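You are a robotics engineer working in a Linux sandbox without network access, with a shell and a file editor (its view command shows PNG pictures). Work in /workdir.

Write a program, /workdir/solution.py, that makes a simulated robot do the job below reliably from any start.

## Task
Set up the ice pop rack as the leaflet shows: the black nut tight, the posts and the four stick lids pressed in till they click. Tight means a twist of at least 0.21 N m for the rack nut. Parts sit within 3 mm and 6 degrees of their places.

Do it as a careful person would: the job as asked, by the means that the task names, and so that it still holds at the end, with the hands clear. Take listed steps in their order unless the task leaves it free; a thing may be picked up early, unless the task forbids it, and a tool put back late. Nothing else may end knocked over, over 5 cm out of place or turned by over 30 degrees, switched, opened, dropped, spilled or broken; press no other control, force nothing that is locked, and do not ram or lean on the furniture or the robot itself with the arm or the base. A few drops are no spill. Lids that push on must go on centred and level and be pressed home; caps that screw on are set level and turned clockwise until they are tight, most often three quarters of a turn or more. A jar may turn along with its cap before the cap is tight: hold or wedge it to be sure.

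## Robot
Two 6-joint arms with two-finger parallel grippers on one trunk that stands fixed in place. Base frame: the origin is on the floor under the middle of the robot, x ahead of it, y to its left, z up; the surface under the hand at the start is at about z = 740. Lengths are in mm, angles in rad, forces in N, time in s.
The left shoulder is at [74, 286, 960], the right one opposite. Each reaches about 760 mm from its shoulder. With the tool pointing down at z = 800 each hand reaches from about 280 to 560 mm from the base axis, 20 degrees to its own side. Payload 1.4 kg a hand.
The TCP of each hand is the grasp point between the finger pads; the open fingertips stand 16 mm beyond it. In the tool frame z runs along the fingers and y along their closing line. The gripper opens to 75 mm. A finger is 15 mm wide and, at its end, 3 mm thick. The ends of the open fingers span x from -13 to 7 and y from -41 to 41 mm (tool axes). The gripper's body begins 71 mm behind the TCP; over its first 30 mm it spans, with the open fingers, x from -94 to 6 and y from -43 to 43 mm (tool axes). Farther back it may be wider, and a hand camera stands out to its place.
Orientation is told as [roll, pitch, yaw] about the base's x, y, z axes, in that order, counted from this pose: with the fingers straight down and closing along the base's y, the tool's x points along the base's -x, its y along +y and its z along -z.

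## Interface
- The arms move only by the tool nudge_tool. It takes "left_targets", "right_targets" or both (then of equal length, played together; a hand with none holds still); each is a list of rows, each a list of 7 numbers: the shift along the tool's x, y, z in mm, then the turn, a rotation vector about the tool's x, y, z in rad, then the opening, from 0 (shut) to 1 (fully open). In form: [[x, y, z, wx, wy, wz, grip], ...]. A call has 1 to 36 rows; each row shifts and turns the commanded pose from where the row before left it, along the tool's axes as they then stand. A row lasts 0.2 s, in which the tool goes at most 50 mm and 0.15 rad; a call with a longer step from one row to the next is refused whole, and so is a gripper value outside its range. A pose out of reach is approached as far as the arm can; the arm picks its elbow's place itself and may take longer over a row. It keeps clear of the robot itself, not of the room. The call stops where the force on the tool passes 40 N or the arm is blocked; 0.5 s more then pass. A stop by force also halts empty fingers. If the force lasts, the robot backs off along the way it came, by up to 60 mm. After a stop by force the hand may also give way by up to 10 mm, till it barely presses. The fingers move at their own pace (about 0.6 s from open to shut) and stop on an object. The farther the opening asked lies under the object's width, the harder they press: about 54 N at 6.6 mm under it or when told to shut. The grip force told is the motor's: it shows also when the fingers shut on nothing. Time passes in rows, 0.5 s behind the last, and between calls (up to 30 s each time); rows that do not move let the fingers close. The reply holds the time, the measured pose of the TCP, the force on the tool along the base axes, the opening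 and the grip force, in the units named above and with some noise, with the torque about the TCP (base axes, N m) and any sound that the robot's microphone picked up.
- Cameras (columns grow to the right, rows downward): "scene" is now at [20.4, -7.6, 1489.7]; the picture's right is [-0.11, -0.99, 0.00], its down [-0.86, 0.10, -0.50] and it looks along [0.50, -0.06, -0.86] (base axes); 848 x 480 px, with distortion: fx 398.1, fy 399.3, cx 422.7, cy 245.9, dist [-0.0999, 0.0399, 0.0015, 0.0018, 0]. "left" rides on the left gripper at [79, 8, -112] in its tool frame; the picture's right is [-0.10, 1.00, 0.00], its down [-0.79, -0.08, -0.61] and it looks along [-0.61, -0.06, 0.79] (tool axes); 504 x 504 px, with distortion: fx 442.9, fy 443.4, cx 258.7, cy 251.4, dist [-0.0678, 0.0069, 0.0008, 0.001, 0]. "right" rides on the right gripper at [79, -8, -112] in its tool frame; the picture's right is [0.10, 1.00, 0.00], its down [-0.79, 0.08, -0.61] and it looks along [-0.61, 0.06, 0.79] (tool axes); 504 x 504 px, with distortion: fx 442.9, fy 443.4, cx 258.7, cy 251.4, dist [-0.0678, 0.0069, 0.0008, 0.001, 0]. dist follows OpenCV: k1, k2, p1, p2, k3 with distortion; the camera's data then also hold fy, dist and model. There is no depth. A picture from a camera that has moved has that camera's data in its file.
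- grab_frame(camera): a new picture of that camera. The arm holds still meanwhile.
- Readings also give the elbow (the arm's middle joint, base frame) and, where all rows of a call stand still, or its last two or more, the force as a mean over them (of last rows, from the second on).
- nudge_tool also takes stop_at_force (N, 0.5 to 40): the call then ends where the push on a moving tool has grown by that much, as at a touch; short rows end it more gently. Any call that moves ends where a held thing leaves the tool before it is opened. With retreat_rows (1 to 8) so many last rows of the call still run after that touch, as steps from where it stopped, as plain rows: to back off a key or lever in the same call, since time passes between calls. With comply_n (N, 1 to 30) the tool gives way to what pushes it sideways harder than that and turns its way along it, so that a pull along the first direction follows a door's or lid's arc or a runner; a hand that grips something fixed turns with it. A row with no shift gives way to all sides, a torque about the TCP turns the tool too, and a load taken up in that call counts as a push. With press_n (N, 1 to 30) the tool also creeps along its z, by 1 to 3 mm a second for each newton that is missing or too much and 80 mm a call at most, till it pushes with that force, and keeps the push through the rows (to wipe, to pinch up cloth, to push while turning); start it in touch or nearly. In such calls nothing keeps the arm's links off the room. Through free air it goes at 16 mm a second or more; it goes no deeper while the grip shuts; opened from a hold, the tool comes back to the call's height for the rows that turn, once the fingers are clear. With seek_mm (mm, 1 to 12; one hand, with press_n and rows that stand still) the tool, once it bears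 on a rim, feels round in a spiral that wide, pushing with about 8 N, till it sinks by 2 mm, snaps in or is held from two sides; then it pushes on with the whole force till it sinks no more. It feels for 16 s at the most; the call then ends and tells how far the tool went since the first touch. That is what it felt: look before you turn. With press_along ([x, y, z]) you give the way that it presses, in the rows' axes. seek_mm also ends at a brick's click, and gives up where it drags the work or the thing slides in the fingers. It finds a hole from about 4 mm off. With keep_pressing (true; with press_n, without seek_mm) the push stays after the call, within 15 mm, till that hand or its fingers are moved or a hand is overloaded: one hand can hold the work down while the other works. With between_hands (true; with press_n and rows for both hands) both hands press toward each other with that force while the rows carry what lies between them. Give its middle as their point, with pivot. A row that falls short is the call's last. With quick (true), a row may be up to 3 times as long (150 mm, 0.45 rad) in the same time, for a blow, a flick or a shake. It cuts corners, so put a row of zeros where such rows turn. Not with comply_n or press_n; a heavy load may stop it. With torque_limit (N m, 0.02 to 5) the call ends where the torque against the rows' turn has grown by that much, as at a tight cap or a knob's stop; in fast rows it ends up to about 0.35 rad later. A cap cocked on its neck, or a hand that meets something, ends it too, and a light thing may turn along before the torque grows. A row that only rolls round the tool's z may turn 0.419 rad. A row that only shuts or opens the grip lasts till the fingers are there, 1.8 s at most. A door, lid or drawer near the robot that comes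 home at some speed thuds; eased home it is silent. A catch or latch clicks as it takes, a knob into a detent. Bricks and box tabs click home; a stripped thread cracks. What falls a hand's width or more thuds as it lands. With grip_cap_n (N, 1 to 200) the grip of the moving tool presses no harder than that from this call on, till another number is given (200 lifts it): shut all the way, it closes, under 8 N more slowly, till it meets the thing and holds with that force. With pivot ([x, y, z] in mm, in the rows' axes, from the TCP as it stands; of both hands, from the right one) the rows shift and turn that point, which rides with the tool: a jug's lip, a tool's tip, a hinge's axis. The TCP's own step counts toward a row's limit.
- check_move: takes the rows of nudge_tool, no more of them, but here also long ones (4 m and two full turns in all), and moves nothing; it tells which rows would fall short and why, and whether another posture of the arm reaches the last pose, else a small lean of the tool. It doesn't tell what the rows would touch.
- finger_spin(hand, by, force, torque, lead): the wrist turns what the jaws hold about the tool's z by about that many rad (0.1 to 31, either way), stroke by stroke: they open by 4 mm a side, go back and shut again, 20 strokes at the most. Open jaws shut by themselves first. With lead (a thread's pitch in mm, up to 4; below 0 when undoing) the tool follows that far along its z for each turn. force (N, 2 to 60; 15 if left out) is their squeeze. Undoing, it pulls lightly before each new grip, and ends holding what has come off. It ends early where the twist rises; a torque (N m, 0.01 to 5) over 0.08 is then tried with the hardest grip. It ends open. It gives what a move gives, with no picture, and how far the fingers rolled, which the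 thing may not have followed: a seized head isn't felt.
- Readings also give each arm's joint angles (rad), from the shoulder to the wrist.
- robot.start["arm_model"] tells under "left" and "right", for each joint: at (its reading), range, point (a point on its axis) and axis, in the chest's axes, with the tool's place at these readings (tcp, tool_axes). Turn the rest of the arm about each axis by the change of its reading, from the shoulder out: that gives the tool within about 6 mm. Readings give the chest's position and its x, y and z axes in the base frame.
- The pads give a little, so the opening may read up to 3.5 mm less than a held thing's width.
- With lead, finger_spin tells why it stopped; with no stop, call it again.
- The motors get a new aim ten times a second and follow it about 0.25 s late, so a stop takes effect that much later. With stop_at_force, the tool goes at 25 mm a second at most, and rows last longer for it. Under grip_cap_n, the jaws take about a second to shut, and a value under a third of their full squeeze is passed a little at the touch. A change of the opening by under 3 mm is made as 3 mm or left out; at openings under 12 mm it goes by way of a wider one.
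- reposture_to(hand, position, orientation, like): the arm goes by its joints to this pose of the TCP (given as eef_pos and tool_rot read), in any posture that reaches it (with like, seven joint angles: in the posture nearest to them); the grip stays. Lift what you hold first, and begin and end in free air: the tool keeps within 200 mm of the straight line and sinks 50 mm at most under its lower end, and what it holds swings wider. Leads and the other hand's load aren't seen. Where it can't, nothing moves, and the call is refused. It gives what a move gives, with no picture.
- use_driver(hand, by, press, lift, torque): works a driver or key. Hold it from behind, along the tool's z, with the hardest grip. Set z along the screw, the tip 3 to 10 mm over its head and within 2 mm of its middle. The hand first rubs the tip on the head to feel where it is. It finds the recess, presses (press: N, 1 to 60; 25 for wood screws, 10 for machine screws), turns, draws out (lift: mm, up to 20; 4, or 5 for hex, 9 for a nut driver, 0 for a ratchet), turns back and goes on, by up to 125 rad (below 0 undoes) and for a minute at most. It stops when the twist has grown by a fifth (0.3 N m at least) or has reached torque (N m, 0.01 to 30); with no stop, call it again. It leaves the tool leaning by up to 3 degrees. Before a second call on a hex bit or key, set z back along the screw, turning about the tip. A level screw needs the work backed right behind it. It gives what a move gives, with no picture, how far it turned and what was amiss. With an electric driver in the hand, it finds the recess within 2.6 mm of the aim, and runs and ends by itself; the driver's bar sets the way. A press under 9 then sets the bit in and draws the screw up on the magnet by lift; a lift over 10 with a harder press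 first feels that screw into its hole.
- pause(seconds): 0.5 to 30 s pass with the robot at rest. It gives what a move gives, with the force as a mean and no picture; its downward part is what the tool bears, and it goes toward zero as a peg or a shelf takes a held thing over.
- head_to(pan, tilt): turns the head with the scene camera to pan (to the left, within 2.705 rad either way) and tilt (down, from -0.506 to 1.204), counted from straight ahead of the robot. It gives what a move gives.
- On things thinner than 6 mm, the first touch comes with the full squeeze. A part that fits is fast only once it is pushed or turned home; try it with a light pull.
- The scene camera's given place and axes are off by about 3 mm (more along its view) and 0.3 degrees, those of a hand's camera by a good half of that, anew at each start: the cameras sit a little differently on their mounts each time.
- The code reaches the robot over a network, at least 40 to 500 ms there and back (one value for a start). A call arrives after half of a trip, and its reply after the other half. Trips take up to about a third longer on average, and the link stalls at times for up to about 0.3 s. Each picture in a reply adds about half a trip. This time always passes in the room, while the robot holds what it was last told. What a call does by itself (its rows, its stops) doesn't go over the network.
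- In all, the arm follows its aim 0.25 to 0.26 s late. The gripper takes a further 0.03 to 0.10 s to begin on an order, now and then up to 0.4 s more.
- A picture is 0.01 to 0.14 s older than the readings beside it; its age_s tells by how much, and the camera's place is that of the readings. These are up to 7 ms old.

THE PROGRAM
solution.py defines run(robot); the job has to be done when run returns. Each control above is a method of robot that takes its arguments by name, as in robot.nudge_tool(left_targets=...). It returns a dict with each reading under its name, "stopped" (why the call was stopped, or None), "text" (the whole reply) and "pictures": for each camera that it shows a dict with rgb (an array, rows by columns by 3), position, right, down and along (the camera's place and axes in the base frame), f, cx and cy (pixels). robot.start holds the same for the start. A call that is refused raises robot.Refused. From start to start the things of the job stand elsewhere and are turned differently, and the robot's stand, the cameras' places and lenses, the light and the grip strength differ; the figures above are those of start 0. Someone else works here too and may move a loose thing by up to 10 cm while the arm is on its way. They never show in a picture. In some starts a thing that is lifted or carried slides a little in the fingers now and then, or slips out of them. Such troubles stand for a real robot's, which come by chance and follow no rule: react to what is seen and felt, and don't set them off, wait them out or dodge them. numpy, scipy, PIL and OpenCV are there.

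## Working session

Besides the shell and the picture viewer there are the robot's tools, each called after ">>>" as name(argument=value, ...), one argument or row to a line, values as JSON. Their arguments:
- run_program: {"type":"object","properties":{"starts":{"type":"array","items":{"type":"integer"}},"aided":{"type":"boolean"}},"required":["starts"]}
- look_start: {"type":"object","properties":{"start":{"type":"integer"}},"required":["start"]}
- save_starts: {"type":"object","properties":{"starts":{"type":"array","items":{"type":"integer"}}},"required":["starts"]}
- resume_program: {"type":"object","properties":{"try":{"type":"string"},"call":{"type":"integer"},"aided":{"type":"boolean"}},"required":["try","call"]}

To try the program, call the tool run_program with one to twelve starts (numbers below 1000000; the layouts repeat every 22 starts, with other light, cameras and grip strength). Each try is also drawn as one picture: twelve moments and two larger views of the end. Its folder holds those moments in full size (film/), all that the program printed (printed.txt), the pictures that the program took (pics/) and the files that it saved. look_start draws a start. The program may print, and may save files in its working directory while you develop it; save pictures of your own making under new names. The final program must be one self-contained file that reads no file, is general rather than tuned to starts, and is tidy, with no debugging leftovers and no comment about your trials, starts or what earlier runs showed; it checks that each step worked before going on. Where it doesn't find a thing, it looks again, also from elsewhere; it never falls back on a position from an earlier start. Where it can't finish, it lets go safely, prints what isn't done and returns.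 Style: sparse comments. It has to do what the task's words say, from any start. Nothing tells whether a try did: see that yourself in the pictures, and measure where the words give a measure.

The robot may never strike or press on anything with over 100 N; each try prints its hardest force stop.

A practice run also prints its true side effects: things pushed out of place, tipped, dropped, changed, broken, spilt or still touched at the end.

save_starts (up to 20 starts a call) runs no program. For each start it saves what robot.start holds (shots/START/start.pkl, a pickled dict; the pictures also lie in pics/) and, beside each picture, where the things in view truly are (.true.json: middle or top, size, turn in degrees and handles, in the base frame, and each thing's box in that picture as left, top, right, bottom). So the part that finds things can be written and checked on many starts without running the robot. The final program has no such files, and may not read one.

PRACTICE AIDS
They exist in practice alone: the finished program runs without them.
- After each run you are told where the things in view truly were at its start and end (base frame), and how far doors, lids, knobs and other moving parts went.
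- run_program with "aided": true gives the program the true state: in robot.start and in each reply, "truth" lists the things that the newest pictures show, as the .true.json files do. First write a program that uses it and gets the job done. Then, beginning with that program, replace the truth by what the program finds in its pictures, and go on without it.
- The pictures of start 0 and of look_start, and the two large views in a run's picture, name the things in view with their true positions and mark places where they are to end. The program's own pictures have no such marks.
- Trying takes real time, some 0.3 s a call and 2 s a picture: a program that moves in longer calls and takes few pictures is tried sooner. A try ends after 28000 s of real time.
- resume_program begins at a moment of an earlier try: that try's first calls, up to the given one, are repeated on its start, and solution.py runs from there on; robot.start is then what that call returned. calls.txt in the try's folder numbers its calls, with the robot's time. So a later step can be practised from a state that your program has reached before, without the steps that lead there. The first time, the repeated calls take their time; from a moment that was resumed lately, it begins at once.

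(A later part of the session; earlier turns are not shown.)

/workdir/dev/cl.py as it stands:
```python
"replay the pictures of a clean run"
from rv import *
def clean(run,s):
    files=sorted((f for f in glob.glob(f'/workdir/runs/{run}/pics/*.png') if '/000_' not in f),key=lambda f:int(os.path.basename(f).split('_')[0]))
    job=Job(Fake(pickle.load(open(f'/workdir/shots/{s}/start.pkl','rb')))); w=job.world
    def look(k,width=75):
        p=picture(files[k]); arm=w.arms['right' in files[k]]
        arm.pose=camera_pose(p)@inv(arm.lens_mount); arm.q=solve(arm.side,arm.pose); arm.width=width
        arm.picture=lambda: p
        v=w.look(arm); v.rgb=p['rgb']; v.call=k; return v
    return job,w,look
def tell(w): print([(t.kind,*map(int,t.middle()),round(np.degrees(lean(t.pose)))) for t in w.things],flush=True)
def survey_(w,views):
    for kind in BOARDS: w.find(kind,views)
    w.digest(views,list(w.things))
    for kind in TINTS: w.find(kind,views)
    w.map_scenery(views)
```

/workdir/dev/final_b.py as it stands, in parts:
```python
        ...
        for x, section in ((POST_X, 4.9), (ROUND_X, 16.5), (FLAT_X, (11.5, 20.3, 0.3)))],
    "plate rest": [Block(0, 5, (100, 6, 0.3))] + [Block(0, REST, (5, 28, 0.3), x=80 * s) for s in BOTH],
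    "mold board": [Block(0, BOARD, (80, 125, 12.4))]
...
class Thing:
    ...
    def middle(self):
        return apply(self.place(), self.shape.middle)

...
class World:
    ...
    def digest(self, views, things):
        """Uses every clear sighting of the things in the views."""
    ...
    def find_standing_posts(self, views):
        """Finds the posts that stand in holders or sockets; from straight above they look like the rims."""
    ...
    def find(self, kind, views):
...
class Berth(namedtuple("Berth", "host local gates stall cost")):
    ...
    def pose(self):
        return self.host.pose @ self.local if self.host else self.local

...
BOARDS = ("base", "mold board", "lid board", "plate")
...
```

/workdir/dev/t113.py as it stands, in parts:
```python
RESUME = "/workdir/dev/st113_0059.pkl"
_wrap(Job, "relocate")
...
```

```bash
cd /workdir/dev; cat > /tmp/t122b.py <<'EOF'
import sys; sys.path.insert(0,'/workdir/dev')
from cl import *
for seed in range(int(sys.argv[1]),int(sys.argv[2])):
    job,w,look=clean('029_start122',122); w.rng=np.random.default_rng(seed)
    views=[look(k) for k in range(12)]
    for kind in BOARDS: w.find(kind,views)
    w.digest(views,list(w.things)); w.find_standing_posts(views)
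    print(seed,[(t.kind,*map(int,t.middle()),round(np.degrees(np.arctan2(t.pose[1,0],t.pose[0,0]))),sum(t in v.used for v in views)) for t in w.things if t.kind!='plate rest'],flush=True)
EOF
export OMP_NUM_THREADS=1 OPENBLAS_NUM_THREADS=1; python /tmp/t122b.py 2 12 & python /tmp/t122b.py 12 22 > /tmp/o1; wait; cat /tmp/o1
```

```text
2 [('base', 421, -148, 792, -90, 4), ('mold board', 425, 164, 754, -90, 4), ('lid board', 408, -511, 773, -91, 4), ('plate', 544, -198, 756, -91, 5), ('post', 345, 164, 793, -90, 0), ('post', 345, 214, 793, -90, 0)]
3 [('base', 422, -147, 792, -90, 4), ('mold board', 425, 164, 754, -90, 4), ('lid board', 409, -510, 773, -91, 4), ('plate', 544, -198, 756, -91, 5), ('post', 345, 164, 793, -90, 0), ('post', 345, 214, 793, -90, 0)]
4 [('base', 416, -143, 792, -90, 4), ('mold board', 420, 167, 754, -90, 4), ('lid board', 407, -508, 773, -91, 4), ('plate', 540, -196, 756, -91, 5), ('post', 340, 167, 793, -90, 0), ('post', 340, 217, 793, -90, 0)]
5 [('base', 414, -144, 792, -90, 4), ('mold board', 419, 166, 754, -90, 4), ('lid board', 405, -508, 773, -91, 4), ('plate', 538, -197, 756, -91, 5), ('post', 339, 166, 793, -90, 0), ('post', 340, 216, 793, -90, 0)]
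6 [('base', 399, -148, 793, -91, 4), ('mold board', 406, 163, 754, -90, 2), ('lid board', 379, -518, 772, -92, 2), ('plate', 524, -242, 756, -91, 1), ('post', 326, 164, 793, -90, 0)]
7 [('base', 420, -147, 792, -90, 4), ('mold board', 424, 164, 754, -90, 4), ('lid board', 408, -510, 773, -91, 4), ('plate', 543, -198, 756, -91, 5), ('post', 344, 164, 793, -90, 0), ('post', 344, 214, 793, -90, 0)]
8 [('base', 400, -147, 793, -91, 4), ('mold board', 407, 164, 754, -90, 2), ('lid board', 381, -517, 772, -92, 2), ('plate', 525, -239, 756, -91, 1), ('post', 327, 164, 793, -90, 0)]
9 [('base', 414, -144, 792, -90, 4), ('mold board', 420, 166, 754, -90, 4), ('lid board', 406, -508, 773, -91, 4), ('plate', 538, -197, 756, -91, 5), ('post', 340, 166, 793, -90, 0), ('post', 340, 216, 793, -90, 0)]
10 [('base', 422, -147, 792, -90, 4), ('mold board', 425, 164, 754, -90, 4), ('lid board', 409, -510, 773, -91, 4), ('plate', 544, -198, 756, -91, 5), ('post', 345, 164, 793, -90, 0), ('post', 345, 214, 793, -90, 0)]
11 [('base', 420, -145, 792, -90, 4), ('mold board', 423, 165, 754, -90, 4), ('lid board', 409, -509, 773, -91, 4), ('plate', 543, -197, 756, -91, 5), ('post', 343, 165, 793, -90, 0), ('post', 343, 215, 793, -90, 0)]
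12 [('base', 419, -145, 792, -90, 4), ('mold board', 423, 165, 754, -90, 4), ('lid board', 409, -509, 773, -91, 4), ('plate', 542, -197, 756, -91, 5), ('post', 343, 165, 793, -90, 0), ('post', 343, 215, 793, -90, 0)]
13 [('base', 419, -145, 792, -90, 4), ('mold board', 423, 165, 754, -90, 4), ('lid board', 408, -509, 773, -91, 4), ('plate', 542, -197, 756, -91, 5), ('post', 343, 165, 793, -90, 0), ('post', 342, 215, 793, -90, 0)]
14 [('base', 418, -145, 792, -90, 4), ('mold board', 422, 165, 754, -90, 4), ('lid board', 408, -508, 773, -91, 4), ('plate', 542, -197, 756, -91, 5), ('post', 342, 165, 793, -90, 0), ('post', 342, 215, 793, -90, 0)]
15 [('base', 422, -147, 792, -90, 4), ('mold board', 426, 164, 754, -90, 4), ('lid board', 409, -510, 773, -91, 4), ('plate', 544, -198, 756, -91, 5), ('post', 346, 164, 793, -90, 0), ('post', 345, 214, 793, -90, 0)]
16 [('base', 401, -146, 793, -91, 4), ('mold board', 408, 165, 754, -91, 2), ('lid board', 384, -517, 772, -92, 2), ('plate', 526, -232, 756, -91, 1), ('post', 328, 166, 793, -91, 0)]
17 [('base', 418, -146, 792, -90, 4), ('mold board', 422, 165, 754, -90, 4), ('lid board', 408, -509, 773, -91, 4), ('plate', 541, -197, 756, -91, 5), ('post', 342, 165, 793, -90, 0), ('post', 342, 215, 793, -90, 0)]
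18 [('base', 417, -142, 792, -90, 4), ('mold board', 420, 168, 754, -90, 4), ('lid board', 410, -507, 772, -91, 4), ('plate', 541, -195, 756, -91, 5), ('post', 340, 168, 793, -90, 0), ('post', 340, 218, 793, -90, 0)]
19 [('base', 419, -145, 792, -90, 4), ('mold board', 422, 165, 754, -90, 4), ('lid board', 408, -508, 773, -91, 4), ('plate', 542, -197, 756, -91, 5), ('post', 342, 165, 793, -90, 0), ('post', 342, 215, 793, -90, 0)]
20 [('base', 422, -147, 792, -90, 4), ('mold board', 425, 164, 754, -90, 4), ('lid board', 409, -510, 773, -91, 4), ('plate', 544, -198, 756, -91, 5), ('post', 345, 164, 793, -90, 0), ('post', 345, 214, 793, -90, 0)]
21 [('base', 419, -145, 792, -90, 4), ('mold board', 423, 165, 754, -90, 4), ('lid board', 409, -509, 773, -91, 4), ('plate', 542, -197, 756, -91, 5), ('post', 343, 165, 793, -90, 0), ('post', 343, 215, 793, -90, 0)]
```

```bash
cd /workdir && cmp solution.py dev/final_b.py && echo SAME && wc solution.py && python3 -m py_compile solution.py && echo OK && grep -nE "open\(|pickle|imwrite|np\.load|np\.save|truth|\.save\(" solution.py; grep -nE "#" solution.py | head -60; grep -n "print(" solution.py
```

```text
SAME
  2475  14420 119358 solution.py
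OK
27:# ---------------------------------------------------------------- poses
103:# ---------------------------------------------------------------- arm kinematics
175:# ---------------------------------------------------------------- shapes
179:# A prism or cone along z; a section is a radius or (half length, half width, corner radius).
327:SHAPES["nut"].roughness = 0.6  # its lobes are left out
332:# Places on the base, in the leaflet's order: x and z when seated, how far above that the part is let go, the
333:# heights above that at which it has to find an opening, and the height under which it counts as in.
397:# A finger from its tip back: z, x of its back edge, thickness. Its front edge is at x = 8.
431:# ---------------------------------------------------------------- arms
436:# How an arm truly differs from its readings: its mount, joint zeros, sag under weight, the camera's
437:# mount, and a remainder that holds only near the posture of the last picture.
442:JOINT_GIVE = rad([0.13, 0.13, 0.13, 3.5, 3.5, 3.5])  # per N m
673:# ---------------------------------------------------------------- free space
789:# ---------------------------------------------------------------- pictures
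793:# Range of hue, and least saturation in shade, in glare and where the picture is burnt out.
797:# score judges a fit mostly by the contour; rank counts all edges alike and tells fits of one thing apart.
798:# share is the part of the outline that is in view, and area the pixels within it.
869:        # Shade makes yellow look orange, and strong light makes orange look yellow.
875:        self.tints["teal"] &= value > 0.15  # the floor of a mold is nearly black
934:        sheen = np.interp(self.camera[Z, Z], (-0.8, -0.55), (0, 0.8))  # seen at a slant, any top may glare grey
1123:# ---------------------------------------------------------------- the world
1688:# ---------------------------------------------------------------- planning
1692:# Where the jaws may close on a part: turn of the closing line, width, height on the part's axis,
1693:# how far the fingertips reach past that, and a cost.
1709:# The cost of seeing a part only from its end, which hides how it leans.
1711:# Crooked ways of coming at a part, which the closing jaws then turn into line.
1952:# ---------------------------------------------------------------- the job
1996:    # ------------------------------------------------------------ moving
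2026:    # ------------------------------------------------------------ finding
2105:    # ------------------------------------------------------------ handling
2287:    # ------------------------------------------------------------ the nut
2355:    # ------------------------------------------------------------ the leaflet's steps
2471:        print(f"Not done: {', '.join(undone)} ({reason}).")
2475:        print(f"The arms are not parked ({reason}).")
```

```bash
cd /workdir; sed -n 2287,2475p solution.py
```

```text
    # ------------------------------------------------------------ the nut

    def longest_stroke(self, nut):
        """The arm that can turn the nut farthest in one go, and its tool's poses over the nut."""
        space, turns, strokes = self.world.space([nut]), -np.arange(0, 4 * np.pi, NUT_STEP), []
        for arm in self.world.arms:
            for pitch in rad([0, -15, -25, -35, -45, -55]):
                poses = pinch(turns, 15, pitch, 7)
                free = rate(arm, space, self.world.rack.pose @ shift(z=96) @ poses, 29, 0, 17) < 0.9
                spans = np.flatnonzero(np.diff(np.r_[0, free, 0])).reshape(-1, 2)
                strokes += [(min(NUT_STEP * (b - a), 3) + 1.5 * pitch, arm, poses[a:b]) for a, b in spans]
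        if not strokes:
            raise Setback("the nut is out of reach")
        return max(strokes, key=lambda stroke: stroke[0])[1:]

    def screw(self, nut):
        """Turns the nut down the stud stroke by stroke in a light grip, and makes it tight."""
        world, (arm, poses), seat = self.world, self.longest_stroke(nut), SEATS["nut"].z

        def tools(lower=0.0):
            return world.rack.pose @ shift(z=height - lower) @ poses

        def go_back():
            """Lets go and returns to the start of the stroke; tells how far it had come."""
            k = apart(arm.tool(), tools())[1].argmin()
            arm.grip(46)
            arm.follow(tools()[max(k - 2, 0)::-4])
            arm.reach(tools()[0], 12, 2)
            return k * NUT_STEP

        height, tight = nut.pose[Z, 3] - world.rack.pose[Z, 3], False
        self.go(arm, arm.joints(tools()[0] @ shift(z=-APPROACH)))
        world.confirm(self.look(arm), nut)
        if nut not in world.things or not seat_berth(world.rack, "nut", 0).holds(nut):
            raise Setback("the nut is not on the stud")
        arm.grip(46)
        arm.reach(tools()[0], 12, 2)
        for _ in range(int(60 / (NUT_STEP * len(poses))) + 6):
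            arm.grip(0, 8)
            if not 24 < arm.width < 33:
                arm.grip(46)
                raise Setback("the fingers missed the nut")
            free = arm.follow(tools(1.5)[3::4], torque_limit=0.15)
            height = max(height - NUT_LEAD * go_back() / (2 * np.pi), seat)
            if height == seat or not free:
                tight = self.tighten(arm, tools(1.5))
                if tight:
                    break
                go_back()
        arm.grip(46)
        self.withdraw(arm)
        world.reset(nut, world.rack.pose @ shift(z=height), ROUGHLY, world.rack)
        if not tight:
            raise Setback("the nut does not get tight")
        return arm

    def tighten(self, arm, tools):
        """Turns the nut in short steps in a firm grip, and reads the twist after each; True once it is tight."""
        arm.grip(0)
        twists = [0.0]
        for k in range(3, len(tools), 3):
            if not arm.follow(tools[[k - 1, k]]):
                break
            twists.append(arm.torque[Z])
            if min(twists[-2:]) > NUT_TWIST or len(twists) > 6 and np.mean(twists[-4:]) < 0.09:
                break
        return min(twists[-2:]) > NUT_TWIST

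    # ------------------------------------------------------------ the leaflet's steps

    def plan(self, thing, x, aside=False):
        rack, kind = self.world.rack, thing.kind
        seats = self.world.open_seats(kind) if kind in CLICKING else []
        spare = [seat_berth(rack, kind, at, 2 if at == x else 3) for at in seats]
        spare = [berth for berth in spare if not self.world.in_the_way(thing.shape, berth.pose, thing)]
        return Plan(self.world, thing, self.taboo).solve(seat_berth(rack, kind, x), spare, aside)

    def put_aside(self, things):
        """Moves the first of the parts that can be moved to a free place; True if there was one."""
        for thing in things:
            plan = self.plan(thing, SEATS[thing.kind].xs[0], True)
            if np.isfinite(plan.cost):
                self.hop(plan)
                return True
        return False

    def cramped(self):
        """The parts that can be fetched well now, but not once the rack is full."""
        near = [thing for thing in self.world.things if thing.kind in TINTS and thing.kind != "post"
                and norm(thing.middle() - self.world.rack.middle()) < 330]
        return [thing for thing in near if Plan(self.world, thing, [], True).picks.min()
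                > max(6, Plan(self.world, thing, []).picks.min() + 3)]

    def make_room(self):
        world = self.world
        for _ in range(6):
            if not self.put_aside(world.in_the_way(SHAPES["base"], world.rack.pose, None) or self.cramped()):
                break

    def choose(self, kind):
        """The next part and seat: a part that is in a seat already, else the best part for the worst seat."""
        things, seats = self.world.all(kind), self.world.open_seats(kind)
        for x in seats:
            for thing in things:
                if seat_berth(self.world.rack, kind, x).holds(thing):
                    return thing, x
        if len(things) == len(seats) == 1:
            return things[0], seats[0]
        best = {x: min((self.plan(thing, x).cost, k) for k, thing in enumerate(things)) for x in seats}
        x = max(seats, key=best.get)
        return things[best[x][1]], x

    def fetch(self, thing, x):
        """Takes a part to its seat, by as many hops as it needs."""
        world, goal = self.world, seat_berth(self.world.rack, thing.kind, x)
        for _ in range(8):
            self.review()
            if thing not in world.things:
                break
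            blockers = world.in_the_way(thing.shape, goal.pose, thing)
            if thing.kind == "plate":
                blockers += world.in_the_way(thing.shape, thing.pose, thing)
            if self.put_aside(blockers):
                continue
            plan = self.plan(thing, x)
            if np.isfinite(plan.cost):
                if self.hop(plan):
                    return plan.arm
            elif not self.put_aside(world.neighbours(thing)):
                break
        raise Setback(f"the {thing.kind} cannot be brought to its place")

    def install(self, kind):
        world = self.world
        for other in (*BOARDS[1:], *TINTS):
            self.search(other, 5 if other == kind else 2)
        if not world.all(kind):
            raise Setback(f"a {kind} was not found")
        thing, x = self.choose(kind)
        if kind in CLICKING:
            self.fetch(thing, x)
            x = min(world.open_seats(kind), key=lambda at: apart(world.seat(kind, at), thing.pose)[0])
        elif kind == "nut":
            if not seat_berth(world.rack, kind, x).holds(thing):
                self.fetch(thing, x)
            self.check(self.screw(thing), thing, x)
        elif not world.sits(thing, x):
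            self.check(self.fetch(thing, x), thing, x)
        world.join(thing, x)

    def check(self, arm, thing, x):
        """Makes sure by sight that a part sits in its seat."""
        world = self.world
        if not (thing in self.look(arm).used and world.sits(thing, x)) and thing in world.things:
            self.look_at(thing)
        if thing not in world.things or not world.sits(thing, x):
            raise Setback(f"the {thing.kind} does not sit right")

    def persist(self, step, *args):
        """Tries a step again after each setback or degenerate fit, and now and then looks at everything afresh."""
        for attempt in range(1, 13):
            try:
                self.recover()
                if attempt % 4 == 0 and step == self.install:
                    self.survey()
                return step(*args)
            except (Setback, ValueError) as setback:
                reason = setback
        raise Setback(reason)

    def work(self):
        self.persist(self.survey)
        self.persist(self.make_room)
        for kind, seat in SEATS.items():
            for _ in seat.xs:
                self.persist(self.install, kind)


def run(robot):
    job = Job(robot)
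    try:
        job.work()
    except Setback as reason:
        undone = [kind for kind in SEATS for _ in job.world.open_seats(kind)]
        print(f"Not done: {', '.join(undone)} ({reason}).")
    try:
        job.persist(job.park)
    except Setback as reason:
        print(f"The arms are not parked ({reason}).")
```

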